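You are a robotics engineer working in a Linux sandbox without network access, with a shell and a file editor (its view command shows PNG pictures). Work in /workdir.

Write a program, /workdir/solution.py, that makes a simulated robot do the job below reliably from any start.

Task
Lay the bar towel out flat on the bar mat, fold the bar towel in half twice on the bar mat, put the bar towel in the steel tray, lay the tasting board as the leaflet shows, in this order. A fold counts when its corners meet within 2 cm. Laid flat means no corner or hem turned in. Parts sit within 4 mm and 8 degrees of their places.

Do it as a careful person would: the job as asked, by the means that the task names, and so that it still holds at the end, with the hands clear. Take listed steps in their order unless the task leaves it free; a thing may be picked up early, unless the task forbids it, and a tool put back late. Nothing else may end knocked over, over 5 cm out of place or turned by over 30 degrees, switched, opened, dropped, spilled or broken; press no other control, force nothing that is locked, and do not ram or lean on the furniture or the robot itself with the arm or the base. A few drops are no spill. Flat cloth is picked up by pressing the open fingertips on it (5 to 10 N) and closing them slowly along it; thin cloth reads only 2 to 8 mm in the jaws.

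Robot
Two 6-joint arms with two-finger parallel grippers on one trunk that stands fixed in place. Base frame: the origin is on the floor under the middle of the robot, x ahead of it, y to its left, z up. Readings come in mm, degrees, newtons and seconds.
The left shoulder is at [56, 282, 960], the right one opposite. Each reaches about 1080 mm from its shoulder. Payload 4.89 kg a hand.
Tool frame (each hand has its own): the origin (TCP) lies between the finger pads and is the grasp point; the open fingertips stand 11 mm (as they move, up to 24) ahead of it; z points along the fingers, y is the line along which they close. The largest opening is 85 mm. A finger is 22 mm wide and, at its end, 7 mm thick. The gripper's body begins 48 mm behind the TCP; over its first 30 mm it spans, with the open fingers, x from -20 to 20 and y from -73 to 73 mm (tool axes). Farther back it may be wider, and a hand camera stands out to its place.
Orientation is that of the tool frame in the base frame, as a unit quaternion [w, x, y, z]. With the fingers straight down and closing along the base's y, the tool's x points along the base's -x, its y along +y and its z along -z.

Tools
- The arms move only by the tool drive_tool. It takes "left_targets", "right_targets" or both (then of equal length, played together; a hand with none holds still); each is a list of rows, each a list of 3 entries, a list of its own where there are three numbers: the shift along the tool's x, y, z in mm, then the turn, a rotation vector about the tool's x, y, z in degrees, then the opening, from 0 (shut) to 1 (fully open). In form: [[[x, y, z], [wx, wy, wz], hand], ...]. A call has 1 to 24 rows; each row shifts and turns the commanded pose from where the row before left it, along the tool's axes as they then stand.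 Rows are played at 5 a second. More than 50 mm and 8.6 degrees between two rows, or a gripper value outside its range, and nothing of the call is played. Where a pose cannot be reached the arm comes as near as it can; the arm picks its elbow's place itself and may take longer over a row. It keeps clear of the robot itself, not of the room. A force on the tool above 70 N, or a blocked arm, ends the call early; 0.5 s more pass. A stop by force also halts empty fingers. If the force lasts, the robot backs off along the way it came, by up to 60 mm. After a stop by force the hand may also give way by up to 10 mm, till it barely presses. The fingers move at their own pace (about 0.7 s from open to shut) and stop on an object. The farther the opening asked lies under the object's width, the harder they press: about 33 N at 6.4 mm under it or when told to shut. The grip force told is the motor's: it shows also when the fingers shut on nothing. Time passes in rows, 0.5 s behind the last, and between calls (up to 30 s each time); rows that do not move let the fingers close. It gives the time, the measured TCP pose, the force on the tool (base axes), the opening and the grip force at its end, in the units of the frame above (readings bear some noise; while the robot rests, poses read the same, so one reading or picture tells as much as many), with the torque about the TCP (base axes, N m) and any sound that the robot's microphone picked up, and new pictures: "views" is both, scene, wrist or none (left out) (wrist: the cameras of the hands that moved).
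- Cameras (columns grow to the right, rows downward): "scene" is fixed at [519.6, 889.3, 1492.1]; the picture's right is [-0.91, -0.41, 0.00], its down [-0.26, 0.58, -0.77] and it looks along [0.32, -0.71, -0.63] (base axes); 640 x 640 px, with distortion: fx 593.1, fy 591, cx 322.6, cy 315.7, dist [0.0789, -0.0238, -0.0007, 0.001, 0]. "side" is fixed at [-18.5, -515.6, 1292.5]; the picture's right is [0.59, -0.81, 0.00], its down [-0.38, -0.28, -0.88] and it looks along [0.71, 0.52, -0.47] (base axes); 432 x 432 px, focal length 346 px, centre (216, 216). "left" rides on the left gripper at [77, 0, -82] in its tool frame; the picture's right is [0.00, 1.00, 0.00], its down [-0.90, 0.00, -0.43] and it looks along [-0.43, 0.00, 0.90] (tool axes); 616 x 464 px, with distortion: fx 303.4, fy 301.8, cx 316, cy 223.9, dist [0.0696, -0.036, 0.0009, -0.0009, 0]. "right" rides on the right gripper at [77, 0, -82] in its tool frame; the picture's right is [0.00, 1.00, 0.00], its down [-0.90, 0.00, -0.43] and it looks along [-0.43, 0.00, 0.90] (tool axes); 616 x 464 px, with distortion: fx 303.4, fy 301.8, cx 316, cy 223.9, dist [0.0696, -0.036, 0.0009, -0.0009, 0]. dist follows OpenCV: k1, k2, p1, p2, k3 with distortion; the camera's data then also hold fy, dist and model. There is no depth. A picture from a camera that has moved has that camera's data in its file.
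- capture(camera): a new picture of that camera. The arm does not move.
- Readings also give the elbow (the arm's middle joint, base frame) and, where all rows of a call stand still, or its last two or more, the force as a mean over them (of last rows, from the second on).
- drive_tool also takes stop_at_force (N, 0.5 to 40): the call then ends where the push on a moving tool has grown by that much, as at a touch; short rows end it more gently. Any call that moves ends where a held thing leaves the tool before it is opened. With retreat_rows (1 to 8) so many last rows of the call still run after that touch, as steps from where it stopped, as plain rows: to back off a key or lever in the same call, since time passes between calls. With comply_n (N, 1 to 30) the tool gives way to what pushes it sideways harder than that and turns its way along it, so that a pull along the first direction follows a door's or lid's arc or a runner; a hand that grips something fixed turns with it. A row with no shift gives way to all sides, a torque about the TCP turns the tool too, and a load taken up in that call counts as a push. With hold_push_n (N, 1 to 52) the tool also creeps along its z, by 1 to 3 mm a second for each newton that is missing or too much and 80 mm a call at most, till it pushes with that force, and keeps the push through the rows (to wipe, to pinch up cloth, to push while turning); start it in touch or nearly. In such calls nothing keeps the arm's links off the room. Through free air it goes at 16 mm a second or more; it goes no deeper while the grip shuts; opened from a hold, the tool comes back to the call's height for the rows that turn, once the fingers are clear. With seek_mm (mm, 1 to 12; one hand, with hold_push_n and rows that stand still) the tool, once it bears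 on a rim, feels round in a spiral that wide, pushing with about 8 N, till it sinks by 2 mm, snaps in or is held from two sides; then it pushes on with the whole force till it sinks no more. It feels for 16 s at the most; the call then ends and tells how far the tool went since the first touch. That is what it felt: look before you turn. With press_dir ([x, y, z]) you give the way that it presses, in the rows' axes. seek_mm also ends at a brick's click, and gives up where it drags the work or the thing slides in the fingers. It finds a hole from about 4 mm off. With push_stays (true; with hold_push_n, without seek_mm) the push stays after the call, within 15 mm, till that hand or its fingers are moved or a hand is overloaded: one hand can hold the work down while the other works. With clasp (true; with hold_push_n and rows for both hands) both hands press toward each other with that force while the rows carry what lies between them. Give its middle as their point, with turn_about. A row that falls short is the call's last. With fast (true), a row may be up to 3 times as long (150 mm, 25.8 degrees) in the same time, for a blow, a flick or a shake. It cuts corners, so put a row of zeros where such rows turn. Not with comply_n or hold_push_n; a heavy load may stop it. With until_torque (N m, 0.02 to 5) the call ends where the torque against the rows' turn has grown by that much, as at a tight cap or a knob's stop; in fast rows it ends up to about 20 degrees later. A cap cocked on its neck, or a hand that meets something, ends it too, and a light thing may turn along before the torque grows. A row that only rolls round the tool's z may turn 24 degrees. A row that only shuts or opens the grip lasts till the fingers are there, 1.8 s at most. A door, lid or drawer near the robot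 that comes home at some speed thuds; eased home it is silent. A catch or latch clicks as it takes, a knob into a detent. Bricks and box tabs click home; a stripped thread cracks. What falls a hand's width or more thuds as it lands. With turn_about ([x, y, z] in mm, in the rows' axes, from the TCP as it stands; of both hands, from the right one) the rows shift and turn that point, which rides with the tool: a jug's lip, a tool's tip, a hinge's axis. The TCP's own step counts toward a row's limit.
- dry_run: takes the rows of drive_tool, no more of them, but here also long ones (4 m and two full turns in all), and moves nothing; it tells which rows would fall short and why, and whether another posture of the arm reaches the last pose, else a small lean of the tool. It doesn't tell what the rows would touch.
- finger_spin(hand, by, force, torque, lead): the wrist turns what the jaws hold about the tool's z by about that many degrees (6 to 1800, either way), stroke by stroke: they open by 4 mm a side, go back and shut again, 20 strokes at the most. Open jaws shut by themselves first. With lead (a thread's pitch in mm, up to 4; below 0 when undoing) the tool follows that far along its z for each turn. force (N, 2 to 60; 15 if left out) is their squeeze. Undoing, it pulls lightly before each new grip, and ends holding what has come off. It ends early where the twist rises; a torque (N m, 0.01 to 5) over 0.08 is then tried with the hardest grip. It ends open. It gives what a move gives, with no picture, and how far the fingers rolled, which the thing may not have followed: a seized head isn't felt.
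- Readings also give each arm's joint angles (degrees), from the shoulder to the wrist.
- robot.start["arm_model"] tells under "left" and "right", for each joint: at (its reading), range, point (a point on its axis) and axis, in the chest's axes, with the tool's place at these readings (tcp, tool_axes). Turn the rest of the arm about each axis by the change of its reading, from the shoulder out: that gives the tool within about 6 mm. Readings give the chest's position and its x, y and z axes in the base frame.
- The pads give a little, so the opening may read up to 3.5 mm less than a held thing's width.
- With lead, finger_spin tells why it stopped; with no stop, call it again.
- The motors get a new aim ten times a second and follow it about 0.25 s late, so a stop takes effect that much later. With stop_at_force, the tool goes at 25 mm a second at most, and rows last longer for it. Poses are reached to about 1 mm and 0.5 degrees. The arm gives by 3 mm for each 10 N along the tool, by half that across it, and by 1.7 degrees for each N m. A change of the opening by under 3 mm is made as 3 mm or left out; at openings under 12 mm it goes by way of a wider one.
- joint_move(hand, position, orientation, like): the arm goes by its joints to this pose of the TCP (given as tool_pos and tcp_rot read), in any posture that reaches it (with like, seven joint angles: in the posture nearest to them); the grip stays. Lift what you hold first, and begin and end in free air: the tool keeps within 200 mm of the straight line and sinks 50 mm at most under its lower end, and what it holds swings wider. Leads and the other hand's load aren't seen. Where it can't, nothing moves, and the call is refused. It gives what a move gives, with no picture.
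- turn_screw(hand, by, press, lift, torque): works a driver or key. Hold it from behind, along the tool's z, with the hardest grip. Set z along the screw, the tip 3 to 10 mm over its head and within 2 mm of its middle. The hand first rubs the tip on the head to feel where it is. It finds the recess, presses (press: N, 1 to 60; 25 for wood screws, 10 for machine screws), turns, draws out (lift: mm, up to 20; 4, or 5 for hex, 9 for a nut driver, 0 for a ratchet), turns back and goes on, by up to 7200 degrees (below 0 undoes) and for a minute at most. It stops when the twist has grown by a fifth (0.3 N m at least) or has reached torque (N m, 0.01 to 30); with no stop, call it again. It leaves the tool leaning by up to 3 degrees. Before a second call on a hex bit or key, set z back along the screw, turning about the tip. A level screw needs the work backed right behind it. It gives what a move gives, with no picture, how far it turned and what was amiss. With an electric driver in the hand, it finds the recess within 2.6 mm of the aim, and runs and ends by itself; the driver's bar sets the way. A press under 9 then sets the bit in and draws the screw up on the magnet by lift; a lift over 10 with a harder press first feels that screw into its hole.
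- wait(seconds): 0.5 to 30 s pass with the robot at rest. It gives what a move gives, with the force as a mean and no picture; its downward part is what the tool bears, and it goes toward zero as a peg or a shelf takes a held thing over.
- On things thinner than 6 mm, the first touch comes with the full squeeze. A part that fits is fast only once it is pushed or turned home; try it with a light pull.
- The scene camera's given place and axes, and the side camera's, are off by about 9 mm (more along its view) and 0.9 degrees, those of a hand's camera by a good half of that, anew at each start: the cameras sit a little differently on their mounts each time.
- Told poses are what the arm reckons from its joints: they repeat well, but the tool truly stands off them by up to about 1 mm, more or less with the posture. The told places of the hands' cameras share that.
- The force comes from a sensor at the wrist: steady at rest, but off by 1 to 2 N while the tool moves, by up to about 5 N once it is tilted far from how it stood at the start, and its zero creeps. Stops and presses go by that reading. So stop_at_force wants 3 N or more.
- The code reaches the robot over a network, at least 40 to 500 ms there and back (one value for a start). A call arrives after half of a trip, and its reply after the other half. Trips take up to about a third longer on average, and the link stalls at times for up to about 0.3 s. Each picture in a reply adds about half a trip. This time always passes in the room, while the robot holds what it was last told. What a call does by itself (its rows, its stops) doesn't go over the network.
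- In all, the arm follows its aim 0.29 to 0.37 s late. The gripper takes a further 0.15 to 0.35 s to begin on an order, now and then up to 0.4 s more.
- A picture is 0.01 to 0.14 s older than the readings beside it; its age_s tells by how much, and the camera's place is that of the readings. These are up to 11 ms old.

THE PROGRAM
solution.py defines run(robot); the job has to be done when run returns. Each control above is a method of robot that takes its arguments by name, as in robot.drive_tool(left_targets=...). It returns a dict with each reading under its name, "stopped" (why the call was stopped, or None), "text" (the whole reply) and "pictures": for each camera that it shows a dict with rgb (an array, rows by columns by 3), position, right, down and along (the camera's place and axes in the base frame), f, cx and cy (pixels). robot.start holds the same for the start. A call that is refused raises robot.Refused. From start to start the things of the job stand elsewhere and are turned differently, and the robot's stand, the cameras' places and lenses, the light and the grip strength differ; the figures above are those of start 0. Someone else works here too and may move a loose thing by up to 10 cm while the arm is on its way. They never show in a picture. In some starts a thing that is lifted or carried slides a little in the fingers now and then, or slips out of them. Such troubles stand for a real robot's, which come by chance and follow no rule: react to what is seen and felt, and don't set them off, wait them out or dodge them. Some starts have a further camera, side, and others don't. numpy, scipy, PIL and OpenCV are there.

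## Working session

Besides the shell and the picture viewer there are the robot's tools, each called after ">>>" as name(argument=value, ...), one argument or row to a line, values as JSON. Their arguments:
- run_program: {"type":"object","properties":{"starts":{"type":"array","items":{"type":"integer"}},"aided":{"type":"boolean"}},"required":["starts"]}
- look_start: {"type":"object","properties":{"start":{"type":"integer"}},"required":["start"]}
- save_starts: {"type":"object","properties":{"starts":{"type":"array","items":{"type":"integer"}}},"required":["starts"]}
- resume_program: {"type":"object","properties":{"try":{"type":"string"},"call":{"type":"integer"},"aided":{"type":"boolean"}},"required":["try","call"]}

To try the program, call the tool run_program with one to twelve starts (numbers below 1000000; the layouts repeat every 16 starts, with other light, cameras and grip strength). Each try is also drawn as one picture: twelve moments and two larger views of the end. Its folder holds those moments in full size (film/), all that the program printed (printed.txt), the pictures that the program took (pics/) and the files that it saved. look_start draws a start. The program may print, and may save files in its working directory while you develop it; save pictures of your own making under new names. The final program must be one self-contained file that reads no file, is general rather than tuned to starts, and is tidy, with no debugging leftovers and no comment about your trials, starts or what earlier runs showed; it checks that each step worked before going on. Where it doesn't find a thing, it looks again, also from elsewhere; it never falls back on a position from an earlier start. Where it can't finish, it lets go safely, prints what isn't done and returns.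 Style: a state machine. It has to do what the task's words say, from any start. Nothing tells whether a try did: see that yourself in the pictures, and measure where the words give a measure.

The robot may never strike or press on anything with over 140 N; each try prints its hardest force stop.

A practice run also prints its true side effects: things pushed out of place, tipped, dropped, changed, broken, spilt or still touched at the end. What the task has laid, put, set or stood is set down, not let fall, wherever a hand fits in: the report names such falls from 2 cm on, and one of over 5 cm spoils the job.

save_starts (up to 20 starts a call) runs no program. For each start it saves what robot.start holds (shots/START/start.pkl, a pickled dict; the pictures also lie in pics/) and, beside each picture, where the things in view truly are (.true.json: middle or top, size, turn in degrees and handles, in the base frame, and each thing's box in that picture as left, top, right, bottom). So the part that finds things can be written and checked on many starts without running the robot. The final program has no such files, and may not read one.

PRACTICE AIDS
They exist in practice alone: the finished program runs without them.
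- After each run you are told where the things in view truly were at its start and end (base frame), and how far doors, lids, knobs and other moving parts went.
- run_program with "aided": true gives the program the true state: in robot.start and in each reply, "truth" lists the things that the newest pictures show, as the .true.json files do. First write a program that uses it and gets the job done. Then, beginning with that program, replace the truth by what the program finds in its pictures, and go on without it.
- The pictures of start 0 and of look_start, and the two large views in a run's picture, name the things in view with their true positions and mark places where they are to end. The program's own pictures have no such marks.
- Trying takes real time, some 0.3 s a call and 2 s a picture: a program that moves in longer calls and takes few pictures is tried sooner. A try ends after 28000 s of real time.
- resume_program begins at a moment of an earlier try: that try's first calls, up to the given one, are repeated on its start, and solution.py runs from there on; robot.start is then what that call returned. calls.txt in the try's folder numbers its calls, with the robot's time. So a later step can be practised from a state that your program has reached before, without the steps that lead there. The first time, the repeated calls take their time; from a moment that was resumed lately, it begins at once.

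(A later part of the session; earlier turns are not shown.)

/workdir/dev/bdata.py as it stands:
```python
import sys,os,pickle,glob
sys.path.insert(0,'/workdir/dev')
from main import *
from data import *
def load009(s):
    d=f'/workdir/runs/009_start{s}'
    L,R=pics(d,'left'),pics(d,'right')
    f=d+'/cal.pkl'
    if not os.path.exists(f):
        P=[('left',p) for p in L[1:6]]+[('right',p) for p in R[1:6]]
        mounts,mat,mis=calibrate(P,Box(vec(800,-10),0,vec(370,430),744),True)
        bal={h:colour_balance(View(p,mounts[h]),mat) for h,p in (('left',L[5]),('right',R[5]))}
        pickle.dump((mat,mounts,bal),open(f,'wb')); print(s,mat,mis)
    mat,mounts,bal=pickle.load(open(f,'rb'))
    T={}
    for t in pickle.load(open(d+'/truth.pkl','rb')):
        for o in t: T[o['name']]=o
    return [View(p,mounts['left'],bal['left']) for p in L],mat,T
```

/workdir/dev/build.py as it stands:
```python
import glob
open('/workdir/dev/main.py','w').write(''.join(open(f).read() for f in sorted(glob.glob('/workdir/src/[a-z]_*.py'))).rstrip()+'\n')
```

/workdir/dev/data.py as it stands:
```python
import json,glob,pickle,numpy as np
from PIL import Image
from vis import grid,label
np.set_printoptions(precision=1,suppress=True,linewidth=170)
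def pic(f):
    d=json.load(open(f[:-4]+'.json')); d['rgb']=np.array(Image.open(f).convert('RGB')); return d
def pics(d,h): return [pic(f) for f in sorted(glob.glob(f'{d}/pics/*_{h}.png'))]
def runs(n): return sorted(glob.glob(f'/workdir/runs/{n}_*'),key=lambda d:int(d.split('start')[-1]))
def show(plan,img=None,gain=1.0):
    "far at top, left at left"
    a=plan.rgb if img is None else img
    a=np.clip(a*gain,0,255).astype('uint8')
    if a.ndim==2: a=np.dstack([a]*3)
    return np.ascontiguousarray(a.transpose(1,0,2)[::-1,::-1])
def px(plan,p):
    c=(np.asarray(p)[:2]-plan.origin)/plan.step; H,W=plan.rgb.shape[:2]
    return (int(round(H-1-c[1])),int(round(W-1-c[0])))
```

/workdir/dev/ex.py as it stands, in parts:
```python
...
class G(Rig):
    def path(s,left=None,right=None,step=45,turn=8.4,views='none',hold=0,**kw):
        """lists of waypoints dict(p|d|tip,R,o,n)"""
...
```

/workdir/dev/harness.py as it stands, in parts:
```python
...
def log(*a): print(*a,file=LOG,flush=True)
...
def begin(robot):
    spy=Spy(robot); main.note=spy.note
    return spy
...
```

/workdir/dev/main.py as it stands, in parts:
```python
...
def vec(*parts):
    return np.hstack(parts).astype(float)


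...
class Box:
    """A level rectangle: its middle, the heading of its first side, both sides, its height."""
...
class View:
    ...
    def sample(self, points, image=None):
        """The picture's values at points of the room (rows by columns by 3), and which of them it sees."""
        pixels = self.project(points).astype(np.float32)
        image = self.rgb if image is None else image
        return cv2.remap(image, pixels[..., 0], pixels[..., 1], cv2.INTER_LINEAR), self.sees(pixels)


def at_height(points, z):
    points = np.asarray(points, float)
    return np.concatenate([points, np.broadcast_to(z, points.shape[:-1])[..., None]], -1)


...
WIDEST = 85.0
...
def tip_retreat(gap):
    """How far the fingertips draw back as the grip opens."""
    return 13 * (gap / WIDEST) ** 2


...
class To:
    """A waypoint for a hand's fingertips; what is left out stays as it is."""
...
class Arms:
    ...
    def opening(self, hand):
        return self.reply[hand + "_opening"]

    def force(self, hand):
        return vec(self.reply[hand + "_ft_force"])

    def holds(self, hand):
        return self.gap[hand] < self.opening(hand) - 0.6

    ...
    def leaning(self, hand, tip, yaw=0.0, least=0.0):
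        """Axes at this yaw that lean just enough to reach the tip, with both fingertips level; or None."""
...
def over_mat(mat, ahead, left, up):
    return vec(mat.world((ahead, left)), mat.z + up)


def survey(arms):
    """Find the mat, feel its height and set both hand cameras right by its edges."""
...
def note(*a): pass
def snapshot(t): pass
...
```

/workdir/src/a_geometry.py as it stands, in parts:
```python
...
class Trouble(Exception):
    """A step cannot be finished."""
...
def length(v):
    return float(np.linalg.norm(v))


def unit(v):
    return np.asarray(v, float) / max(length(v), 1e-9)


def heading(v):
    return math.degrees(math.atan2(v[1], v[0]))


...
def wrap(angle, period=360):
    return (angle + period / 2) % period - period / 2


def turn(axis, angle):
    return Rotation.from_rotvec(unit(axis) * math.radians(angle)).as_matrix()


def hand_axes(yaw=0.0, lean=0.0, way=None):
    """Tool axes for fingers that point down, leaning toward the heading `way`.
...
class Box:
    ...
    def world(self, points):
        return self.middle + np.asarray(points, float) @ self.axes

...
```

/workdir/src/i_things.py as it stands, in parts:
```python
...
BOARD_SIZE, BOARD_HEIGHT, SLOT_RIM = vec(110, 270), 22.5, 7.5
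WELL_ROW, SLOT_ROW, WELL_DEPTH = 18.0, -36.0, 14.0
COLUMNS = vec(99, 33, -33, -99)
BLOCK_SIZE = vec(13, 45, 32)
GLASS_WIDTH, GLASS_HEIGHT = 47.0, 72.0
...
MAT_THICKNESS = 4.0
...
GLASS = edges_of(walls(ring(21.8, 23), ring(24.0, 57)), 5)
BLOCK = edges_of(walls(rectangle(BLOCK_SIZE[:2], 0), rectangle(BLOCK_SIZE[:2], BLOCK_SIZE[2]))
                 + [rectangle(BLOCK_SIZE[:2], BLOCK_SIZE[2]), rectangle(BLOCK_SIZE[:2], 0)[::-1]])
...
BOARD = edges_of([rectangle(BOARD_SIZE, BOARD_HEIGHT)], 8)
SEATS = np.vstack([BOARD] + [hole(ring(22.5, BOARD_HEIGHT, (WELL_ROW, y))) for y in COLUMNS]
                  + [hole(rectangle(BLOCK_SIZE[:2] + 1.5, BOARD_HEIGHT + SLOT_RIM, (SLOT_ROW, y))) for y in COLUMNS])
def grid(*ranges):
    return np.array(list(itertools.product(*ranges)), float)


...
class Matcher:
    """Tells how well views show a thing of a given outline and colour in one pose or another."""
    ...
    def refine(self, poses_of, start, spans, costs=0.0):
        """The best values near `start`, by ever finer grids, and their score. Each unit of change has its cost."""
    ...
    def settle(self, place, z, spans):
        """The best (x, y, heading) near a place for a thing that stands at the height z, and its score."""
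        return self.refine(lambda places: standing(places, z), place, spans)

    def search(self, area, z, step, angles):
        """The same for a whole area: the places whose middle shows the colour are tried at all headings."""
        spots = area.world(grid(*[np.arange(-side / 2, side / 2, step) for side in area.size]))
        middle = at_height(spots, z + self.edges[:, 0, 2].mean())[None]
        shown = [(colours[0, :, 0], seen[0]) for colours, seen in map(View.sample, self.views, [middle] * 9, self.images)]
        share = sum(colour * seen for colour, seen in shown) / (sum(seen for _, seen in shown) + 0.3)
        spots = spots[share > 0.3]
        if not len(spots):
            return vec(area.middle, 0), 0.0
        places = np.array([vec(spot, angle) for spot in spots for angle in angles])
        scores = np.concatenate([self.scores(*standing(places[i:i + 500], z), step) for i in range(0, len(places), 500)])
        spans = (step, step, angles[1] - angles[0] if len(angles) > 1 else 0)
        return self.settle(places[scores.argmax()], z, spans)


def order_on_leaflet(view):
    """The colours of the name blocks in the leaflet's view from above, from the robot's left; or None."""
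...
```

```bash
cd /workdir; python3 - <<'E'
p='src/i_things.py'; s=open(p).read()
a=s.index('        """The same for a whole area'); b=s.index('        if not len(spots):')
s=s[:a]+'''        """The same for a whole area: each spot that has the colour near it is tried at all these headings."""
        spots = area.world(grid(*[np.arange(-side / 2, side / 2, step) for side in area.size]))
        radius, height = np.linalg.norm(self.edges[:, 0, :2], axis=1).min(), z + self.edges[:, 0, 2].mean()
        votes = np.zeros(len(spots))
        for view, image in zip(self.views, self.images):
            width = int(2 * radius * view.focal[0] / (view.position[2] - height))
            colour, seen = view.sample(at_height(spots, height)[None], cv2.dilate(image[..., 0], np.ones((width, width))))
            votes += seen[0] * (colour[0] - 0.45)
        spots = spots[votes > 0]
'''+s[b:]
open(p,'w').write(s)
E
cat > src/j_board.py <<'E'


# ---------------------------------------------------------------- laying the tasting board

SURE = 0.5              # the least score of a thing that is taken as seen
CLEAR = 95.0            # carried this high, a part passes over all glasses


@dataclass(frozen=True, eq=False)
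class Kind:
    name: str
    edges: np.ndarray
    width: float        # between the jaws
    height: float
    grip: float         # the fingertips' height over its foot
    row: float          # its seats: how far ahead of the board's middle they are,
    floor: float        # how high their floors
    rim: float          # and their rims lie over the table,
    yaw: float          # and how the hand is turned there
    round: bool


GLASSES = Kind("taster glass", GLASS, GLASS_WIDTH, GLASS_HEIGHT, 36, WELL_ROW, BOARD_HEIGHT - WELL_DEPTH, BOARD_HEIGHT,
               70, True)
BLOCKS = Kind("name block", BLOCK, BLOCK_SIZE[1], BLOCK_SIZE[2], 15, SLOT_ROW, BOARD_HEIGHT, BOARD_HEIGHT + SLOT_RIM,
              0, False)


@dataclass
class Part:
    kind: Kind
    colour: str
    place: np.ndarray   # x, y and heading
    z: float

    def distance(self, points):
        """How far the points are from it."""
        local = Box(self.place[:2], self.place[2], np.zeros(2)).local(points)
        if self.kind.round:
            aside = np.linalg.norm(local, axis=1) - self.kind.width / 2
        else:
            aside = np.linalg.norm(np.maximum(np.abs(local) - BLOCK_SIZE[:2] / 2, 0), axis=1)
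        return np.hypot(np.maximum(aside, 0), np.maximum(points[:, 2] - self.z - self.kind.height, 0))


def hand_balls(gap):
    """Balls that cover the fingers and the camera, from the fingertips along the tool's axes, and their radii."""
    balls = [(x, side * (gap / 2 + out), -back, radius) for x in (-6, 6) for side in (1, -1)
             for out, back, radius in ((3.5, 6, 5), (6, 20, 8), (11, 36, 11), (19, 54, 13), (27, 76, 14))]
    return np.array(balls + [(85, y, -112, 22) for y in (-8, 8)], float)


class Laying:
    """The left hand at work on the tasting board."""

    def __init__(self, arms, mat):
        self.arms, self.mat = arms, mat
        self.table = mat.z - MAT_THICKNESS
        self.board = None

    def move(self, *waypoints, **options):
        return self.arms.move({"left": list(waypoints)}, **options)

    def look(self, point, up, lean, yaw=0.0):
        """A view with the open hand that high over a point of the table."""
        tip = vec(point, self.table + up)
        axes = self.arms.leaning("left", tip, yaw, lean)
        return self.arms.look({"left": (tip, hand_axes(yaw, lean) if axes is None else axes)})[0]

    def find_board(self):
        """Find the board beside the mat and fit its seats from close by."""
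        area = Box(self.mat.world((-40, self.mat.size[1] / 2 + 190)), self.mat.angle, vec(320, 380))
        for ahead, aside in ((-120, -30), (-40, 110), (-160, 110), (-40, -140)):
            view = self.look(area.world((ahead, aside)), 290, 12)
            place, score = Matcher([view], BOARD, "beige").search(area, self.table, 8, np.arange(-60, 61, 6))
            view = self.look(place[:2] + (-10, 0), 150, 0)
            place, score = Matcher([view], SEATS, "bright").settle(place, self.table, (6, 6, 3))
            note('board', place, score)
            if score > SURE:
                self.board = Box(place[:2], place[2], BOARD_SIZE)
                return
        raise Trouble("the tasting board was not found")

    def read_leaflet(self):
        """The colours in the board's columns, once two views agree on them."""
        read = []
        for ahead, aside, up in ((140, -60, 210), (140, -150, 210), (140, 40, 210), (140, -240, 230), (70, -100, 260),
                                 (140, 130, 230), (70, -200, 260), (70, 0, 260)):
            order = order_on_leaflet(self.look(self.board.world((ahead, aside)), up, 25))
            if order and order in read:
                return order
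            read.append(order)
        raise Trouble("the leaflet could not be read")

    def find_parts(self, kind, colours):
        """The loose parts of a kind and of these colours, as many as can be seen."""
        area = Box(self.board.world((110, 0)), self.board.angle, vec(440, 640))
        angles = [0] if kind.round else np.arange(-90, 90, 15)
        parts = {}
        for spots in (((50, -70), (50, 100)), ((130, -190), (130, 0)), ((130, 200), (-40, 200)), ((-60, -190), (-60, 0))):
            views = [self.look(self.board.world(spot), 215, 18) for spot in spots]
            for colour in set(colours) - set(parts):
                place, score = Matcher(views, kind.edges, colour).search(area, self.table, 4, angles)
                note('found', kind.name, colour, place, round(score, 2))
                if score > SURE:
                    parts[colour] = Part(kind, colour, vec(place[:2], wrap(place[2], 180)), self.table)
            if len(parts) == len(colours):
                break
        return [parts[colour] for colour in colours if colour in parts]

    def grasp(self, part, others):
        """The fingertips' place and the hand's axes that take a part with the most room, and that room."""
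        kind = part.kind
        tip = vec(part.place[:2], part.z + kind.grip - tip_retreat(kind.width))
        balls = hand_balls(kind.width + 16)
        choices = []
        for yaw in range(-90, 91, 15) if kind.round else [part.place[2]]:
            axes = self.arms.leaning("left", tip + (0, 0, CLEAR + 10), yaw)
            if axes is not None:
                points = tip + balls[:, :3] @ axes.T
                room = min([(other.distance(points) - balls[:, 3]).min() for other in others] + [10])
                choices.append((room - abs(yaw) / 30 - 10 * length(axes[:2, 2]), room, axes))
        return (tip, *max(choices, key=lambda choice: choice[0])[:0:-1]) if choices else (tip, None, -math.inf)

    def take(self, part, others):
        """Look at a part from close by and pick it up. Gives its origin and axes in the hand, or None."""
        arms, kind = self.arms, part.kind
        for _ in range(3):
            tip, axes, _ = self.grasp(part, others)
            if axes is None:
                return None
            back = unit(axes[:, 0] * (1, 1, 0))
            view = arms.look({"left": (vec(tip[:2], self.table + CLEAR) + 25 * back, axes)})[0]
            place, score = Matcher([view], kind.edges, part.colour).settle(part.place, part.z, (8, 8, 0 if kind.round else 10))
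            note('close', part.colour, place, round(score, 2))
            shift, part.place = length((place - part.place)[:2]), place
            if score < SURE:
                return None
            if shift < 6:
                break
        tip, axes, _ = self.grasp(part, others)
        self.move(To(vec(tip[:2], self.table + CLEAR), axes, kind.width + 16), To(rows=2))
        reached = self.move(To(tip, step=10), To(), stop_at_force=8)
        if reached:
            self.move(To(gap=kind.width - 12, rows=4), To(rows=3))
        note('gripped', reached)
        if not reached or abs(arms.opening("left") - kind.width + 1) > 5:
            self.move(To(gap=kind.width + 16), To(rows=3), To(vec(arms.tip("left")[:2], self.table + CLEAR + 20), step=20))
            return None
        axes = arms.axes("left")
        origin = axes.T @ (vec(part.place[:2], part.z) - arms.tip("left")) * (1, 0, 1)
        return origin, axes.T @ turn((0, 0, 1), heading(axes[:, 1]) - 90)

    def over(self, grip, foot, yaw, **pace):
        """The waypoint at which a part in this grip stands upright with its foot at a point."""
        axes = turn((0, 0, 1), yaw) @ grip[1].T
        return To(foot - axes @ grip[0], axes, **pace)

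    def grip_seen(self, view, part, grip):
        """How the part truly sits in the hand, and the score of that."""
        tip, axes = self.arms.tip("left"), self.arms.axes("left")

        def poses_of(changes):
            tilts = Rotation.from_rotvec(changes[:, 3:] * (0, 1, 0), degrees=True).as_matrix()
            return tip + (changes[:, :3] + tilts @ grip[0]) @ axes.T, axes @ tilts @ grip[1]

        matcher = Matcher([view], part.kind.edges, part.colour)
        change, score = matcher.refine(poses_of, np.zeros(4), (6, 3, 10, 10), costs=(0, 0, 0.012, 0.012))
        origin, turned = (values[0] for values in poses_of(change[None]))
        note('in hand', change.round(1).tolist(), round(score, 2))
        return (axes.T @ (origin - tip), axes.T @ turned), score

    def seat_of(self, kind, column):
        return vec(self.board.world((kind.row, COLUMNS[column])), self.table + kind.floor)

    def seat_seen(self, view, kind, column):
        """Where a view shows the seat, by the board's edges next to it; or None if the board has moved away."""
        place, score = Matcher([view], SEATS, "bright").settle(vec(self.board.middle, self.board.angle), self.table, (5, 5, 2))
        near = np.linalg.norm(SEATS[:, 0, :2] - (kind.row, COLUMNS[column]), axis=1) < 55
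        local, score2 = Matcher([view], SEATS[near], "bright").settle(place, self.table, (1.5, 1.5, 0))
        note('seat', place.round(1).tolist(), round(score, 2), local.round(1).tolist(), round(score2, 2))
        if score < 0.35:
            return None
        self.board = Box(local[:2], local[2], BOARD_SIZE)
        return self.seat_of(kind, column)

    def put(self, part, grip, column):
        """Carry the held part to its seat and set it in. True unless it left the hand on the way."""
        arms, kind = self.arms, part.kind
        yaw, lead = self.board.angle + kind.yaw, vec(0, 0, kind.rim - kind.floor)
        seat = self.seat_of(kind, column)
        carried = self.move(To(by=(0, 0, CLEAR), step=20), self.over(grip, vec(seat[:2], self.table + CLEAR), yaw, step=30),
                            self.over(grip, seat + lead + (0, 0, 22), yaw, step=20), To(rows=2), look=True)
        snapshot('hover')
        if not carried or not arms.holds("left"):
            return False
        view = arms.view("left")
        seat = self.seat_seen(view, kind, column)
        if seat is None:
            raise Trouble('board moved')
        grip, score = self.grip_seen(view, part, grip)
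        yaw = self.board.angle + kind.yaw
        self.move(self.over(grip, seat + lead + (0, 0, 4), yaw, step=10), To(rows=2))
        snapshot('rim')
        self.move(self.over(grip, seat - (0, 0, 4), yaw, step=2.5), stop_at_force=4)
        high = (arms.tip("left") + arms.axes("left") @ grip[0] - seat)[2]
        note('down', round(high, 1), arms.force("left"))
        if high > lead[2] - 3:
            self.move(To(rows=10), hold_push_n=8, seek_mm=4, press_dir=(-arms.axes("left")[2]).tolist())
            note('sought', round((arms.tip("left") + arms.axes("left") @ grip[0] - seat)[2], 1), arms.force("left"))
        self.move(To(gap=kind.width + 7), To(rows=4), To(by=(0, 0, 25), step=10), To(by=(0, 0, 50)))
        snapshot('put')
        return True

    def lay(self, kind, order, seated):
        todo = list(order)
        for _ in range(10):
            if not todo:
                return
            parts = self.find_parts(kind, todo)
            if not parts:
                raise Trouble(f"a {kind.name} was not found")
            part = max(parts, key=lambda part: min(self.grasp(part, [p for p in parts + seated if p is not part])[2], 3))
            grip = self.take(part, [p for p in parts + seated if p is not part])
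            column = order.index(part.colour)
            if grip and self.put(part, grip, column):
                todo.remove(part.colour)
                seat = self.seat_of(kind, column)
                seated.append(Part(kind, part.colour, vec(seat[:2], self.board.angle), seat[2]))
            elif grip:
                note('SLIP')
                self.move(To(gap=WIDEST), To(rows=3), To(vec(self.arms.tip("left")[:2], self.table + 200)))
E
python3 dev/build.py; cat > /tmp/a.py <<'E'
import sys,time; sys.path.insert(0,'/workdir/dev')
from bdata import *
for s in range(48,58):
    V,mat,T=load009(s); out=[]; t0=time.time()
    for n,o in T.items():
        if 'block' in n or 'glass' in n:
            g='glass' in n
            m=Matcher([V[6],V[9]],GLASS if g else BLOCK,n.split()[0])
            q,sc=m.search(Box(vec(815,370),0,vec(440,640)),740,4,[0] if g else np.arange(-90,90,15))
            e=q-vec(o['centre'][:2],0 if g else o['yaw']+90)
            out.append(f"{n[:3]}{'G' if g else 'B'} {e[0]:4.1f} {e[1]:4.1f}{'' if g else ' %2.0f'%e[2]} {sc:.2f}")
    print(s,' | '.join(out),round(time.time()-t0,1)); t0=time.time()
E
python3 /tmp/a.py
```

```text
48 yelG  0.2  0.4 0.78 | yelB  0.2  1.6  0 0.95 | redG  0.6  1.8 0.57 | redB  0.2  0.4  2 0.94 | blaG  0.5  0.8 0.72 | blaB -0.1  1.6 -0 0.79 | bluG  0.2  1.8 0.82 | bluB  0.9  1.1  1 0.81 11.9
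49 yelG -0.2  1.8 0.73 | yelB -1.0  3.2 -0 0.91 | redG  0.0  3.4 0.76 | redB  0.6  0.0  0 0.79 | blaG -0.6  2.2 0.51 | blaB -1.5  3.8  2 0.86 | bluG  0.4  3.6 0.79 | bluB -0.1  1.8  1 0.97 12.3
50 yelG -1.6  1.4 0.76 | yelB -2.4  3.0  0 0.95 | redG -0.6  3.1 0.62 | redB -1.9  1.2  2 0.91 | blaG -1.5  1.4 0.63 | blaB -2.6  2.4 -3 0.91 | bluG -1.2  3.0 0.84 | bluB -0.9  1.0  2 0.79 14.2
51 yelG -0.4  1.9 0.75 | yelB  1.0  3.4  1 0.53 | redG  0.0  3.5 0.83 | redB -0.4  1.2  0 0.93 | blaG -1.1  1.9 0.81 | blaB -0.9  2.4 -1 0.93 | bluG -0.4  3.2 0.86 | bluB  0.1  1.5  3 0.93 12.3
52 yelG -0.2  0.2 0.73 | yelB -1.1 -0.8 -0 0.95 | redG  0.6  1.4 0.64 | redB -0.2 -0.2  2 0.89 | blaG -0.8  0.4 0.68 | blaB -1.0  1.1  3 0.74 | bluG  0.0  1.1 0.80 | bluB  0.1 -4.0  1 0.82 13.3
53 yelG  0.9  2.1 0.79 | yelB  0.6  2.1  1 0.96 | redG  0.5  3.8 0.67 | redB  0.6  1.1  1 0.79 | blaG  0.0  2.4 0.70 | blaB -0.4  2.8 -1 0.80 | bluG  0.9  2.9 0.86 | bluB  0.5  2.2  1 0.80 12.5
54 yelG  2.2  0.8 0.73 | yelB  0.8  2.0  1 0.90 | redG  2.6  5.6 0.81 | redB  1.4 -0.2 -0 0.93 | blaG  2.2  0.6 0.82 | blaB  0.9  4.5  3 0.59 | bluG  2.2  3.6 0.78 | bluB  2.5  1.6  0 0.81 11.0
55 yelG  2.0  0.4 0.79 | yelB  1.6  0.8  0 0.81 | redG  2.9  2.5 0.78 | redB  1.5 -0.6  1 0.96 | blaG -101.4 254.4 0.35 | blaB  1.2  1.5 -1 0.68 | bluG  1.2  1.2 0.83 | bluB  1.9  0.6  2 0.92 12.4
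56 yelG  0.6 -0.6 0.68 | yelB  2.0 -0.2  0 0.82 | redG  2.5  3.0 0.67 | redB  1.6 -4.1  1 0.81 | blaG 13.2 190.8 0.43 | blaB  2.2  0.4 -6 0.73 | bluG  4.4  0.8 0.74 | bluB  1.6 -2.0  5 0.83 11.9
57 yelG  0.5  0.1 0.74 | yelB -0.5  1.2  0 0.95 | redG -0.8  2.8 0.67 | redB -0.8 -1.0  0 0.76 | blaG -0.5  0.2 0.65 | blaB -0.6  1.1 -3 0.77 | bluG  0.0  1.5 0.84 | bluB -0.8  0.5  2 0.95 12.7
```

```bash
cd /workdir; cat > solution.py <<'E'
import sys
sys.path.insert(0,'/workdir/dev')
from harness import *
def run(robot):
    spy=begin(robot); arms=Arms(spy)
    mat=survey(arms)
    pickle.dump((mat,arms.mounts,arms.balance),open('cal.pkl','wb'))
    w=Laying(arms,mat); cur=[None]; take=w.take
    def tr(n):
        o=spy.truth.get(n); return o and (o['centre'],o['yaw'],o['tilt'])
    def take2(part,others):
        cur[0]=f'{part.colour} {part.kind.name}'; log('TAKE',cur[0],tr(cur[0])); g=take(part,others); log('   true',tr(cur[0])); return g
    w.take=take2
    def sn(t):
        if t!='hover': spy.capture(camera='left')
        log('  ',t,tr(cur[0]),'tip',arms.tip('left').round(1).tolist())
    main.snapshot=sn
    try:
        arms.move({'right':To(over_mat(mat,-200,-330,300),hand_axes(mat.angle))})
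        w.find_board(); order=w.read_leaflet(); seated=[]
        w.lay(GLASSES,order,seated); w.lay(BLOCKS,order,seated)
        w.look(w.board.world((-40,0)),200,5)
    except Trouble as e: log('TROUBLE',e)
    log('END',spy.t,time.time()-T0)
E
```

```text
(no output)
```

>>> run_program(
  starts=[96,97,98,99,100,101,102,103,104,105,106,107],
  aided=true,
)

```text
start 96: the program ran to its end; ended at 316 s after 111 calls; force stops 0; side effects: none; picture: runs/043_start96/film.png
truly, at the start (base frame, mm): bar towel middle [945.0, -341.0, 761.0], its own corners [[885.0, -362.0, 741.0], [950.0, -431.0, 759.0], [985.0, -422.0, 744.0], [872.0, -274.0, 741.0]], 20% lying open; bar mat top [800.0, -10.0, 744.0], turned -90.0 degrees; towel tray top [725.0, -375.0, 744.0], turned -90.0 degrees; yellow taster glass middle [897.0, 330.0, 776.0], turned -69.0 degrees; yellow name block middle [850.0, 413.0, 756.0], turned -92.0 degrees; red taster glass middle [783.0, 565.0, 776.0], turned -75.0 degrees; red name block middle [839.0, 244.0, 756.0], turned -122.0 degrees; black taster glass middle [905.0, 250.0, 776.0], turned -104.0 degrees; black name block middle [809.0, 465.0, 756.0], turned -112.0 degrees; blue taster glass middle [928.0, 400.0, 776.0], turned -86.0 degrees; blue name block middle [807.0, 364.0, 756.0], turned -97.0 degrees; steel tray middle [725.0, -375.0, 751.0], turned -90.0 degrees
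truly, at the end (base frame, mm): bar towel middle [945.0, -341.0, 761.0], its own corners [[885.0, -362.0, 741.0], [950.0, -431.0, 759.0], [985.0, -422.0, 744.0], [872.0, -274.0, 741.0]], 20% lying open; bar mat top [800.0, -10.0, 744.0], turned -90.0 degrees; towel tray top [725.0, -375.0, 744.0], turned -90.0 degrees; yellow taster glass middle [724.0, 470.0, 786.0], turned -42.0 degrees; yellow name block middle [669.0, 469.0, 778.0], turned -90.0 degrees; red taster glass middle [724.0, 403.0, 786.0], turned -4.0 degrees; red name block middle [669.0, 404.0, 778.0], turned -90.0 degrees; black taster glass middle [723.0, 338.0, 786.0], turned -34.0 degrees; black name block middle [684.0, 337.0, 775.0], turned -90.0 degrees; blue taster glass middle [724.0, 272.0, 786.0], turned -15.0 degrees; blue name block middle [669.0, 272.0, 778.0], turned -90.0 degrees; tasting board middle [705.0, 370.0, 755.0], turned -90.0 degrees; steel tray middle [725.0, -375.0, 751.0], turned -90.0 degrees

start 97: the program ran to its end; ended at 342 s after 114 calls; force stops 0; side effects: none; picture: runs/043_start97/film.png
truly, at the start (base frame, mm): bar towel middle [945.0, -341.0, 761.0], its own corners [[885.0, -362.0, 741.0], [950.0, -431.0, 759.0], [985.0, -422.0, 744.0], [872.0, -274.0, 741.0]], 20% lying open; bar mat top [800.0, -10.0, 744.0], turned -90.0 degrees; towel tray top [725.0, -375.0, 744.0], turned -90.0 degrees; yellow taster glass middle [930.0, 329.0, 776.0], turned -81.0 degrees; yellow name block middle [849.0, 390.0, 756.0], turned -112.0 degrees; red taster glass middle [944.0, 486.0, 776.0], turned -79.0 degrees; red name block middle [800.0, 247.0, 756.0], turned -99.0 degrees; black taster glass middle [954.0, 247.0, 776.0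], turned -100.0 degrees; black name block middle [843.0, 460.0, 756.0], turned -49.0 degrees; blue taster glass middle [951.0, 413.0, 776.0], turned -109.0 degrees; blue name block middle [820.0, 312.0, 756.0], turned -109.0 degrees; steel tray middle [725.0, -375.0, 751.0], turned -90.0 degrees
truly, at the end (base frame, mm): bar towel middle [945.0, -341.0, 761.0], its own corners [[885.0, -362.0, 741.0], [950.0, -431.0, 759.0], [985.0, -422.0, 744.0], [872.0, -274.0, 741.0]], 20% lying open; bar mat top [800.0, -10.0, 744.0], turned -90.0 degrees; towel tray top [725.0, -375.0, 744.0], turned -90.0 degrees; yellow taster glass middle [722.0, 470.0, 786.0], turned 32.0 degrees; yellow name block middle [668.0, 469.0, 778.0], turned -90.0 degrees; red taster glass middle [721.0, 404.0, 786.0], turned 37.0 degrees; red name block middle [667.0, 403.0, 778.0], turned -90.0 degrees; black taster glass middle [722.0, 338.0, 786.0], turned -29.0 degrees; black name block middle [667.0, 337.0, 778.0], turned -90.0 degrees; blue taster glass middle [722.0, 272.0, 786.0], turned -38.0 degrees; blue name block middle [667.0, 271.0, 778.0], turned -90.0 degrees; tasting board middle [703.0, 371.0, 755.0], turned -90.0 degrees; steel tray middle [725.0, -375.0, 751.0], turned -90.0 degrees

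start 98: the program ran to its end; ended at 260 s after 75 calls; force stops 0; side effects: none; picture: runs/043_start98/film.png
truly, at the start (base frame, mm): bar towel middle [945.0, -341.0, 761.0], its own corners [[885.0, -362.0, 741.0], [950.0, -431.0, 759.0], [985.0, -422.0, 744.0], [872.0, -274.0, 741.0]], 20% lying open; bar mat top [800.0, -10.0, 744.0], turned -90.0 degrees; towel tray top [725.0, -375.0, 744.0], turned -90.0 degrees; yellow taster glass middle [902.0, 350.0, 776.0], turned -88.0 degrees; yellow name block middle [817.0, 400.0, 756.0], turned -75.0 degrees; red taster glass middle [800.0, 558.0, 776.0], turned -74.0 degrees; red name block middle [821.0, 246.0, 756.0], turned -89.0 degrees; black taster glass middle [891.0, 227.0, 776.0], turned -83.0 degrees; black name block middle [826.0, 482.0, 756.0], turned -92.0 degrees; blue taster glass middle [891.0, 470.0, 776.0], turned -103.0 degrees; blue name block middle [794.0, 323.0, 756.0], turned -101.0 degrees; steel tray middle [725.0, -375.0, 751.0], turned -90.0 degrees; tasting board middle [705.0, 370.0, 755.0], turned -90.0 degrees
truly, at the end (base frame, mm): bar towel middle [945.0, -341.0, 761.0], its own corners [[885.0, -362.0, 741.0], [950.0, -431.0, 759.0], [985.0, -422.0, 744.0], [872.0, -274.0, 741.0]], 20% lying open; bar mat top [800.0, -10.0, 744.0], turned -90.0 degrees; towel tray top [725.0, -375.0, 744.0], turned -90.0 degrees; yellow taster glass middle [723.0, 469.0, 786.0], turned -17.0 degrees; yellow name block middle [817.0, 400.0, 756.0], turned -75.0 degrees; red taster glass middle [724.0, 403.0, 786.0], turned -5.0 degrees; red name block middle [821.0, 246.0, 756.0], turned -89.0 degrees; black taster glass middle [891.0, 227.0, 776.0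], turned -83.0 degrees; black name block middle [826.0, 482.0, 756.0], turned -92.0 degrees; blue taster glass middle [724.0, 269.0, 788.0], turned -33.0 degrees; blue name block middle [794.0, 323.0, 756.0], turned -101.0 degrees; tasting board middle [705.0, 370.0, 755.0], turned -90.0 degrees; steel tray middle [725.0, -375.0, 751.0], turned -90.0 degrees

start 99: the program ran to its end; ended at 196 s after 64 calls; force stops 0; side effects: none; picture: runs/043_start99/film.png
truly, at the start (base frame, mm): bar towel middle [945.0, -341.0, 761.0], its own corners [[885.0, -362.0, 741.0], [950.0, -431.0, 759.0], [985.0, -422.0, 744.0], [872.0, -274.0, 741.0]], 20% lying open; bar mat top [800.0, -10.0, 744.0], turned -90.0 degrees; towel tray top [725.0, -375.0, 744.0], turned -90.0 degrees; yellow taster glass middle [871.0, 341.0, 776.0], turned -93.0 degrees; yellow name block middle [929.0, 344.0, 756.0], turned -120.0 degrees; red taster glass middle [891.0, 544.0, 776.0], turned -57.0 degrees; red name block middle [821.0, 230.0, 756.0], turned -93.0 degrees; black taster glass middle [873.0, 248.0, 776.0], turned -84.0 degrees; black name block middle [822.0, 449.0, 756.0], turned -70.0 degrees; blue taster glass middle [908.0, 436.0, 776.0], turned -66.0 degrees; blue name block middle [804.0, 319.0, 756.0], turned -119.0 degrees; tasting board middle [705.0, 370.0, 755.0], turned -90.0 degrees; steel tray middle [725.0, -375.0, 751.0], turned -90.0 degrees
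truly, at the end (base frame, mm): bar towel middle [945.0, -341.0, 761.0], its own corners [[885.0, -362.0, 741.0], [950.0, -431.0, 759.0], [985.0, -422.0, 744.0], [872.0, -274.0, 741.0]], 20% lying open; bar mat top [800.0, -10.0, 744.0], turned -90.0 degrees; towel tray top [725.0, -375.0, 744.0], turned -90.0 degrees; yellow taster glass middle [724.0, 470.0, 786.0], turned -23.0 degrees; yellow name block middle [929.0, 344.0, 756.0], turned -120.0 degrees; red taster glass middle [724.0, 404.0, 786.0], turned 13.0 degrees; red name block middle [821.0, 230.0, 756.0], turned -93.0 degrees; black taster glass middle [723.0, 337.0, 786.0], turned -13.0 degrees; black name block middle [822.0, 449.0, 756.0], turned -70.0 degrees; blue taster glass middle [935.0, 466.0, 762.0], turned -44.0 degrees; blue name block middle [804.0, 319.0, 756.0], turned -119.0 degrees; tasting board middle [705.0, 370.0, 755.0], turned -90.0 degrees; steel tray middle [725.0, -375.0, 751.0], turned -90.0 degrees

start 100: the program ran to its end; ended at 340 s after 111 calls; force stops 0; side effects: none; picture: runs/043_start100/film.png
truly, at the start (base frame, mm): bar towel middle [945.0, -341.0, 761.0], its own corners [[885.0, -362.0, 741.0], [950.0, -431.0, 759.0], [985.0, -422.0, 744.0], [872.0, -274.0, 741.0]], 20% lying open; bar mat top [800.0, -10.0, 744.0], turned -90.0 degrees; towel tray top [725.0, -375.0, 744.0], turned -90.0 degrees; yellow taster glass middle [920.0, 331.0, 776.0], turned -107.0 degrees; yellow name block middle [828.0, 399.0, 756.0], turned -109.0 degrees; red taster glass middle [842.0, 567.0, 776.0], turned -74.0 degrees; red name block middle [860.0, 258.0, 756.0], turned -106.0 degrees; black taster glass middle [928.0, 248.0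, 776.0], turned -95.0 degrees; black name block middle [842.0, 496.0, 756.0], turned -120.0 degrees; blue taster glass middle [892.0, 417.0, 776.0], turned -96.0 degrees; blue name block middle [795.0, 243.0, 756.0], turned -109.0 degrees; tasting board middle [705.0, 370.0, 755.0], turned -90.0 degrees; steel tray middle [725.0, -375.0, 751.0], turned -90.0 degrees
truly, at the end (base frame, mm): bar towel middle [945.0, -341.0, 761.0], its own corners [[885.0, -362.0, 741.0], [950.0, -431.0, 759.0], [985.0, -422.0, 744.0], [872.0, -274.0, 741.0]], 20% lying open; bar mat top [800.0, -10.0, 744.0], turned -90.0 degrees; towel tray top [725.0, -375.0, 744.0], turned -90.0 degrees; yellow taster glass middle [724.0, 470.0, 786.0], turned -6.0 degrees; yellow name block middle [684.0, 469.0, 775.0], turned -90.0 degrees; red taster glass middle [724.0, 404.0, 786.0], turned -5.0 degrees; red name block middle [684.0, 403.0, 775.0], turned -90.0 degrees; black taster glass middle [724.0, 338.0, 786.0], turned -24.0 degrees; black name block middle [668.0, 336.0, 778.0], turned -90.0 degrees; blue taster glass middle [724.0, 272.0, 786.0], turned -28.0 degrees; blue name block middle [684.0, 271.0, 775.0], turned -90.0 degrees; tasting board middle [705.0, 370.0, 755.0], turned -90.0 degrees; steel tray middle [725.0, -375.0, 751.0], turned -90.0 degrees; leaflet middle [1080.0, 300.0, 873.0], turned -87.0 degrees

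start 101: the program ran to its end; ended at 342 s after 114 calls; force stops 0; side effects: none; picture: runs/043_start101/film.png
truly, at the start (base frame, mm): bar towel middle [945.0, -341.0, 761.0], its own corners [[885.0, -362.0, 741.0], [950.0, -431.0, 759.0], [985.0, -422.0, 744.0], [872.0, -274.0, 741.0]], 20% lying open; bar mat top [800.0, -10.0, 744.0], turned -90.0 degrees; towel tray top [725.0, -375.0, 744.0], turned -90.0 degrees; yellow taster glass middle [938.0, 353.0, 776.0], turned -81.0 degrees; yellow name block middle [875.0, 358.0, 756.0], turned -107.0 degrees; red taster glass middle [959.0, 512.0, 776.0], turned -91.0 degrees; red name block middle [800.0, 259.0, 756.0], turned -108.0 degrees; black taster glass middle [905.0, 234.0, 776.0], turned -62.0 degrees; black name block middle [796.0, 512.0, 756.0], turned -62.0 degrees; blue taster glass middle [920.0, 436.0, 776.0], turned -113.0 degrees; blue name block middle [805.0, 371.0, 756.0], turned -108.0 degrees; tasting board middle [705.0, 370.0, 755.0], turned -90.0 degrees; steel tray middle [725.0, -375.0, 751.0], turned -90.0 degrees
truly, at the end (base frame, mm): bar towel middle [945.0, -341.0, 761.0], its own corners [[885.0, -362.0, 741.0], [950.0, -431.0, 759.0], [985.0, -422.0, 744.0], [872.0, -274.0, 741.0]], 20% lying open; bar mat top [800.0, -10.0, 744.0], turned -90.0 degrees; towel tray top [725.0, -375.0, 744.0], turned -90.0 degrees; yellow taster glass middle [726.0, 472.0, 786.0], turned 20.0 degrees; yellow name block middle [671.0, 471.0, 778.0], turned -90.0 degrees; red taster glass middle [727.0, 404.0, 786.0], turned -32.0 degrees; red name block middle [671.0, 405.0, 778.0], turned -89.0 degrees; black taster glass middle [727.0, 339.0,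 786.0], turned 9.0 degrees; black name block middle [671.0, 339.0, 778.0], turned -89.0 degrees; blue taster glass middle [727.0, 273.0, 786.0], turned -40.0 degrees; blue name block middle [672.0, 274.0, 778.0], turned -89.0 degrees; tasting board middle [708.0, 372.0, 755.0], turned -90.0 degrees; steel tray middle [725.0, -375.0, 751.0], turned -90.0 degrees

start 102: the program ran to its end; ended at 356 s after 116 calls; force stops 0; side effects: none; picture: runs/043_start102/film.png
truly, at the start (base frame, mm): bar towel middle [945.0, -341.0, 761.0], its own corners [[885.0, -362.0, 741.0], [950.0, -431.0, 759.0], [985.0, -422.0, 744.0], [872.0, -274.0, 741.0]], 20% lying open; bar mat top [800.0, -10.0, 744.0], turned -90.0 degrees; towel tray top [725.0, -375.0, 744.0], turned -90.0 degrees; yellow taster glass middle [934.0, 344.0, 776.0], turned -85.0 degrees; yellow name block middle [861.0, 363.0, 756.0], turned -108.0 degrees; red taster glass middle [905.0, 523.0, 776.0], turned -56.0 degrees; red name block middle [848.0, 233.0, 756.0], turned -87.0 degrees; black taster glass middle [923.0, 246.0, 776.0], turned -122.0 degrees; black name block middle [822.0, 529.0, 756.0], turned -113.0 degrees; blue taster glass middle [883.0, 443.0, 776.0], turned -100.0 degrees; blue name block middle [808.0, 378.0, 756.0], turned -90.0 degrees; steel tray middle [725.0, -375.0, 751.0], turned -90.0 degrees
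truly, at the end (base frame, mm): bar towel middle [945.0, -341.0, 761.0], its own corners [[885.0, -362.0, 741.0], [950.0, -431.0, 759.0], [985.0, -422.0, 744.0], [872.0, -274.0, 741.0]], 20% lying open; bar mat top [800.0, -10.0, 744.0], turned -90.0 degrees; towel tray top [725.0, -375.0, 744.0], turned -90.0 degrees; yellow taster glass middle [723.0, 471.0, 786.0], turned -13.0 degrees; yellow name block middle [670.0, 471.0, 778.0], turned -90.0 degrees; red taster glass middle [722.0, 405.0, 786.0], turned -15.0 degrees; red name block middle [669.0, 406.0, 778.0], turned -90.0 degrees; black taster glass middle [724.0, 339.0, 786.0], turned -52.0 degrees; black name block middle [670.0, 339.0, 778.0], turned -90.0 degrees; blue taster glass middle [723.0, 273.0, 786.0], turned -29.0 degrees; blue name block middle [670.0, 273.0, 778.0], turned -90.0 degrees; tasting board middle [706.0, 372.0, 755.0], turned -90.0 degrees; steel tray middle [725.0, -375.0, 751.0], turned -90.0 degrees

start 103: the program ran to its end; ended at 294 s after 85 calls; force stops 0; side effects: none; picture: runs/043_start103/film.png
truly, at the start (base frame, mm): bar towel middle [945.0, -341.0, 761.0], its own corners [[885.0, -362.0, 741.0], [950.0, -431.0, 759.0], [985.0, -422.0, 744.0], [872.0, -274.0, 741.0]], 20% lying open; bar mat top [800.0, -10.0, 744.0], turned -90.0 degrees; towel tray top [725.0, -375.0, 744.0], turned -90.0 degrees; yellow taster glass middle [915.0, 321.0, 776.0], turned -89.0 degrees; yellow name block middle [801.0, 424.0, 756.0], turned -74.0 degrees; red taster glass middle [868.0, 527.0, 776.0], turned -96.0 degrees; red name block middle [838.0, 231.0, 756.0], turned -115.0 degrees; black taster glass middle [898.0, 225.0, 776.0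], turned -99.0 degrees; black name block middle [796.0, 486.0, 756.0], turned -89.0 degrees; blue taster glass middle [878.0, 392.0, 776.0], turned -120.0 degrees; blue name block middle [837.0, 306.0, 756.0], turned -76.0 degrees; tasting board middle [705.0, 370.0, 755.0], turned -90.0 degrees; steel tray middle [725.0, -375.0, 751.0], turned -90.0 degrees
truly, at the end (base frame, mm): bar towel middle [945.0, -341.0, 761.0], its own corners [[885.0, -362.0, 741.0], [950.0, -431.0, 759.0], [985.0, -422.0, 744.0], [872.0, -274.0, 741.0]], 20% lying open; bar mat top [800.0, -10.0, 744.0], turned -90.0 degrees; towel tray top [725.0, -375.0, 744.0], turned -90.0 degrees; yellow taster glass middle [720.0, 469.0, 786.0], turned -1.0 degrees; yellow name block middle [801.0, 424.0, 756.0], turned -74.0 degrees; red taster glass middle [720.0, 404.0, 786.0], turned -26.0 degrees; red name block middle [838.0, 231.0, 756.0], turned -115.0 degrees; black taster glass middle [898.0, 225.0, 776.0], turned -99.0 degrees; black name block middle [796.0, 486.0, 756.0], turned -89.0 degrees; blue taster glass middle [721.0, 272.0, 786.0], turned -53.0 degrees; blue name block middle [837.0, 306.0, 756.0], turned -76.0 degrees; tasting board middle [702.0, 369.0, 755.0], turned -89.0 degrees; steel tray middle [725.0, -375.0, 751.0], turned -90.0 degrees

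start 104: the program ran to its end; ended at 295 s after 112 calls; force stops 0; side effects: none; picture: runs/043_start104/film.png
truly, at the start (base frame, mm): bar towel middle [945.0, -341.0, 761.0], its own corners [[885.0, -362.0, 741.0], [950.0, -431.0, 759.0], [985.0, -422.0, 744.0], [872.0, -274.0, 741.0]], 20% lying open; bar mat top [800.0, -10.0, 744.0], turned -90.0 degrees; towel tray top [725.0, -375.0, 744.0], turned -90.0 degrees; yellow taster glass middle [902.0, 334.0, 776.0], turned -111.0 degrees; yellow name block middle [793.0, 395.0, 756.0], turned -84.0 degrees; red taster glass middle [935.0, 518.0, 776.0], turned -68.0 degrees; red name block middle [787.0, 236.0, 756.0], turned -101.0 degrees; black taster glass middle [944.0, 226.0, 776.0], turned -124.0 degrees; black name block middle [898.0, 432.0, 756.0], turned -110.0 degrees; blue taster glass middle [967.0, 418.0, 776.0], turned -104.0 degrees; blue name block middle [838.0, 288.0, 756.0], turned -87.0 degrees; tasting board middle [705.0, 370.0, 755.0], turned -90.0 degrees; steel tray middle [725.0, -375.0, 751.0], turned -90.0 degrees
truly, at the end (base frame, mm): bar towel middle [945.0, -341.0, 761.0], its own corners [[885.0, -362.0, 741.0], [950.0, -431.0, 759.0], [985.0, -422.0, 744.0], [872.0, -274.0, 741.0]], 20% lying open; bar mat top [800.0, -10.0, 744.0], turned -90.0 degrees; towel tray top [725.0, -375.0, 744.0], turned -90.0 degrees; yellow taster glass middle [723.0, 470.0, 786.0], turned -41.0 degrees; yellow name block middle [668.0, 468.0, 778.0], turned -90.0 degrees; red taster glass middle [723.0, 404.0, 786.0], turned 1.0 degrees; red name block middle [668.0, 402.0, 778.0], turned -90.0 degrees; black taster glass middle [723.0, 337.0,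 786.0], turned -54.0 degrees; black name block middle [669.0, 336.0, 778.0], turned -90.0 degrees; blue taster glass middle [723.0, 271.0, 786.0], turned -34.0 degrees; blue name block middle [669.0, 270.0, 778.0], turned -90.0 degrees; tasting board middle [705.0, 370.0, 755.0], turned -90.0 degrees; steel tray middle [725.0, -375.0, 751.0], turned -90.0 degrees

start 105: the program ran to its end; ended at 435 s after 132 calls; force stops 0; side effects: none; picture: runs/043_start105/film.png
truly, at the start (base frame, mm): bar towel middle [945.0, -341.0, 761.0], its own corners [[885.0, -362.0, 741.0], [950.0, -431.0, 759.0], [985.0, -422.0, 744.0], [872.0, -274.0, 741.0]], 20% lying open; bar mat top [800.0, -10.0, 744.0], turned -90.0 degrees; towel tray top [725.0, -375.0, 744.0], turned -90.0 degrees; yellow taster glass middle [965.0, 345.0, 776.0], turned -90.0 degrees; yellow name block middle [889.0, 340.0, 756.0], turned -70.0 degrees; red taster glass middle [944.0, 523.0, 776.0], turned -81.0 degrees; red name block middle [803.0, 252.0, 756.0], turned -75.0 degrees; black taster glass middle [879.0, 237.0, 776.0], turned -52.0 degrees; black name block middle [890.0, 406.0, 756.0], turned -126.0 degrees; blue taster glass middle [970.0, 414.0, 776.0], turned -100.0 degrees; blue name block middle [818.0, 314.0, 756.0], turned -124.0 degrees; steel tray middle [725.0, -375.0, 751.0], turned -90.0 degrees
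truly, at the end (base frame, mm): bar towel middle [945.0, -341.0, 761.0], its own corners [[885.0, -362.0, 741.0], [950.0, -431.0, 759.0], [985.0, -422.0, 744.0], [872.0, -274.0, 741.0]], 20% lying open; bar mat top [800.0, -10.0, 744.0], turned -90.0 degrees; towel tray top [725.0, -375.0, 744.0], turned -90.0 degrees; yellow taster glass middle [723.0, 470.0, 786.0], turned -65.0 degrees; yellow name block middle [889.0, 340.0, 756.0], turned -70.0 degrees; red taster glass middle [723.0, 404.0, 786.0], turned -11.0 degrees; red name block middle [803.0, 252.0, 756.0], turned -75.0 degrees; black taster glass middle [723.0, 336.0, 786.0], turned 18.0 degrees; black name block middle [890.0, 406.0, 756.0], turned -126.0 degrees; blue taster glass middle [722.0, 271.0, 786.0], turned -31.0 degrees; blue name block middle [818.0, 314.0, 756.0], turned -124.0 degrees; tasting board middle [705.0, 370.0, 755.0], turned -90.0 degrees; steel tray middle [725.0, -375.0, 751.0], turned -90.0 degrees

start 106: the program ran to its end; ended at 354 s after 114 calls; force stops 0; side effects: none; picture: runs/043_start106/film.png
truly, at the start (base frame, mm): bar towel middle [945.0, -341.0, 761.0], its own corners [[885.0, -362.0, 741.0], [950.0, -431.0, 759.0], [985.0, -422.0, 744.0], [872.0, -274.0, 741.0]], 20% lying open; bar mat top [800.0, -10.0, 744.0], turned -90.0 degrees; towel tray top [725.0, -375.0, 744.0], turned -90.0 degrees; yellow taster glass middle [900.0, 346.0, 776.0], turned -101.0 degrees; yellow name block middle [801.0, 421.0, 756.0], turned -84.0 degrees; red taster glass middle [908.0, 506.0, 776.0], turned -63.0 degrees; red name block middle [789.0, 228.0, 756.0], turned -92.0 degrees; black taster glass middle [902.0, 275.0,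 776.0], turned -85.0 degrees; black name block middle [835.0, 509.0, 756.0], turned -66.0 degrees; blue taster glass middle [881.0, 413.0, 776.0], turned -88.0 degrees; blue name block middle [801.0, 350.0, 756.0], turned -64.0 degrees; tasting board middle [705.0, 370.0, 755.0], turned -90.0 degrees; steel tray middle [725.0, -375.0, 751.0], turned -90.0 degrees
truly, at the end (base frame, mm): bar towel middle [945.0, -341.0, 761.0], its own corners [[885.0, -362.0, 741.0], [950.0, -431.0, 759.0], [985.0, -422.0, 744.0], [872.0, -274.0, 741.0]], 20% lying open; bar mat top [800.0, -10.0, 744.0], turned -90.0 degrees; towel tray top [725.0, -375.0, 744.0], turned -90.0 degrees; yellow taster glass middle [720.0, 468.0, 788.0], turned 11.0 degrees; yellow name block middle [668.0, 469.0, 778.0], turned -90.0 degrees; red taster glass middle [722.0, 404.0, 786.0], turned 6.0 degrees; red name block middle [668.0, 404.0, 778.0], turned -90.0 degrees; black taster glass middle [722.0, 337.0, 786.0], turned -15.0 degrees; black name block middle [667.0, 337.0, 778.0], turned -90.0 degrees; blue taster glass middle [721.0, 272.0, 786.0], turned -18.0 degrees; blue name block middle [666.0, 271.0, 778.0], turned -90.0 degrees; tasting board middle [704.0, 370.0, 755.0], turned -90.0 degrees; steel tray middle [725.0, -375.0, 751.0], turned -90.0 degrees; leaflet middle [1085.0, 371.0, 873.0], turned -84.0 degrees

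start 107: the program ran to its end; ended at 294 s after 105 calls; force stops 0; side effects: tb name3 is still touched; picture: runs/043_start107/film.png
truly, at the start (base frame, mm): bar towel middle [945.0, -341.0, 761.0], its own corners [[885.0, -362.0, 741.0], [950.0, -431.0, 759.0], [985.0, -422.0, 744.0], [872.0, -274.0, 741.0]], 20% lying open; bar mat top [800.0, -10.0, 744.0], turned -90.0 degrees; towel tray top [725.0, -375.0, 744.0], turned -90.0 degrees; yellow taster glass middle [890.0, 323.0, 776.0], turned -86.0 degrees; yellow name block middle [952.0, 323.0, 756.0], turned -68.0 degrees; red taster glass middle [838.0, 567.0, 776.0], turned -100.0 degrees; red name block middle [809.0, 259.0, 756.0], turned -129.0 degrees; black taster glass middle [875.0, 251.0, 776.0], turned -87.0 degrees; black name block middle [826.0, 446.0, 756.0], turned -64.0 degrees; blue taster glass middle [918.0, 409.0, 776.0], turned -62.0 degrees; blue name block middle [930.0, 240.0, 756.0], turned -91.0 degrees; steel tray middle [725.0, -375.0, 751.0], turned -90.0 degrees
truly, at the end (base frame, mm): bar towel middle [945.0, -341.0, 761.0], its own corners [[885.0, -362.0, 741.0], [950.0, -431.0, 759.0], [985.0, -422.0, 744.0], [872.0, -274.0, 741.0]], 20% lying open; bar mat top [800.0, -10.0, 744.0], turned -90.0 degrees; towel tray top [725.0, -375.0, 744.0], turned -90.0 degrees; yellow taster glass middle [724.0, 470.0, 786.0], turned -61.0 degrees; yellow name block middle [669.0, 469.0, 778.0], turned -90.0 degrees; red taster glass middle [723.0, 403.0, 786.0], turned -30.0 degrees; red name block middle [669.0, 404.0, 778.0], turned -90.0 degrees; black taster glass middle [725.0, 337.0, 786.0], turned -18.0 degrees; black name block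 middle [669.0, 338.0, 778.0], turned -90.0 degrees; blue taster glass middle [723.0, 272.0, 786.0], turned 8.0 degrees; blue name block middle [668.0, 273.0, 807.0], turned -91.0 degrees; tasting board middle [705.0, 370.0, 755.0], turned -90.0 degrees; steel tray middle [725.0, -375.0, 751.0], turned -90.0 degrees; leaflet middle [1086.0, 383.0, 873.0], turned -89.0 degrees
```

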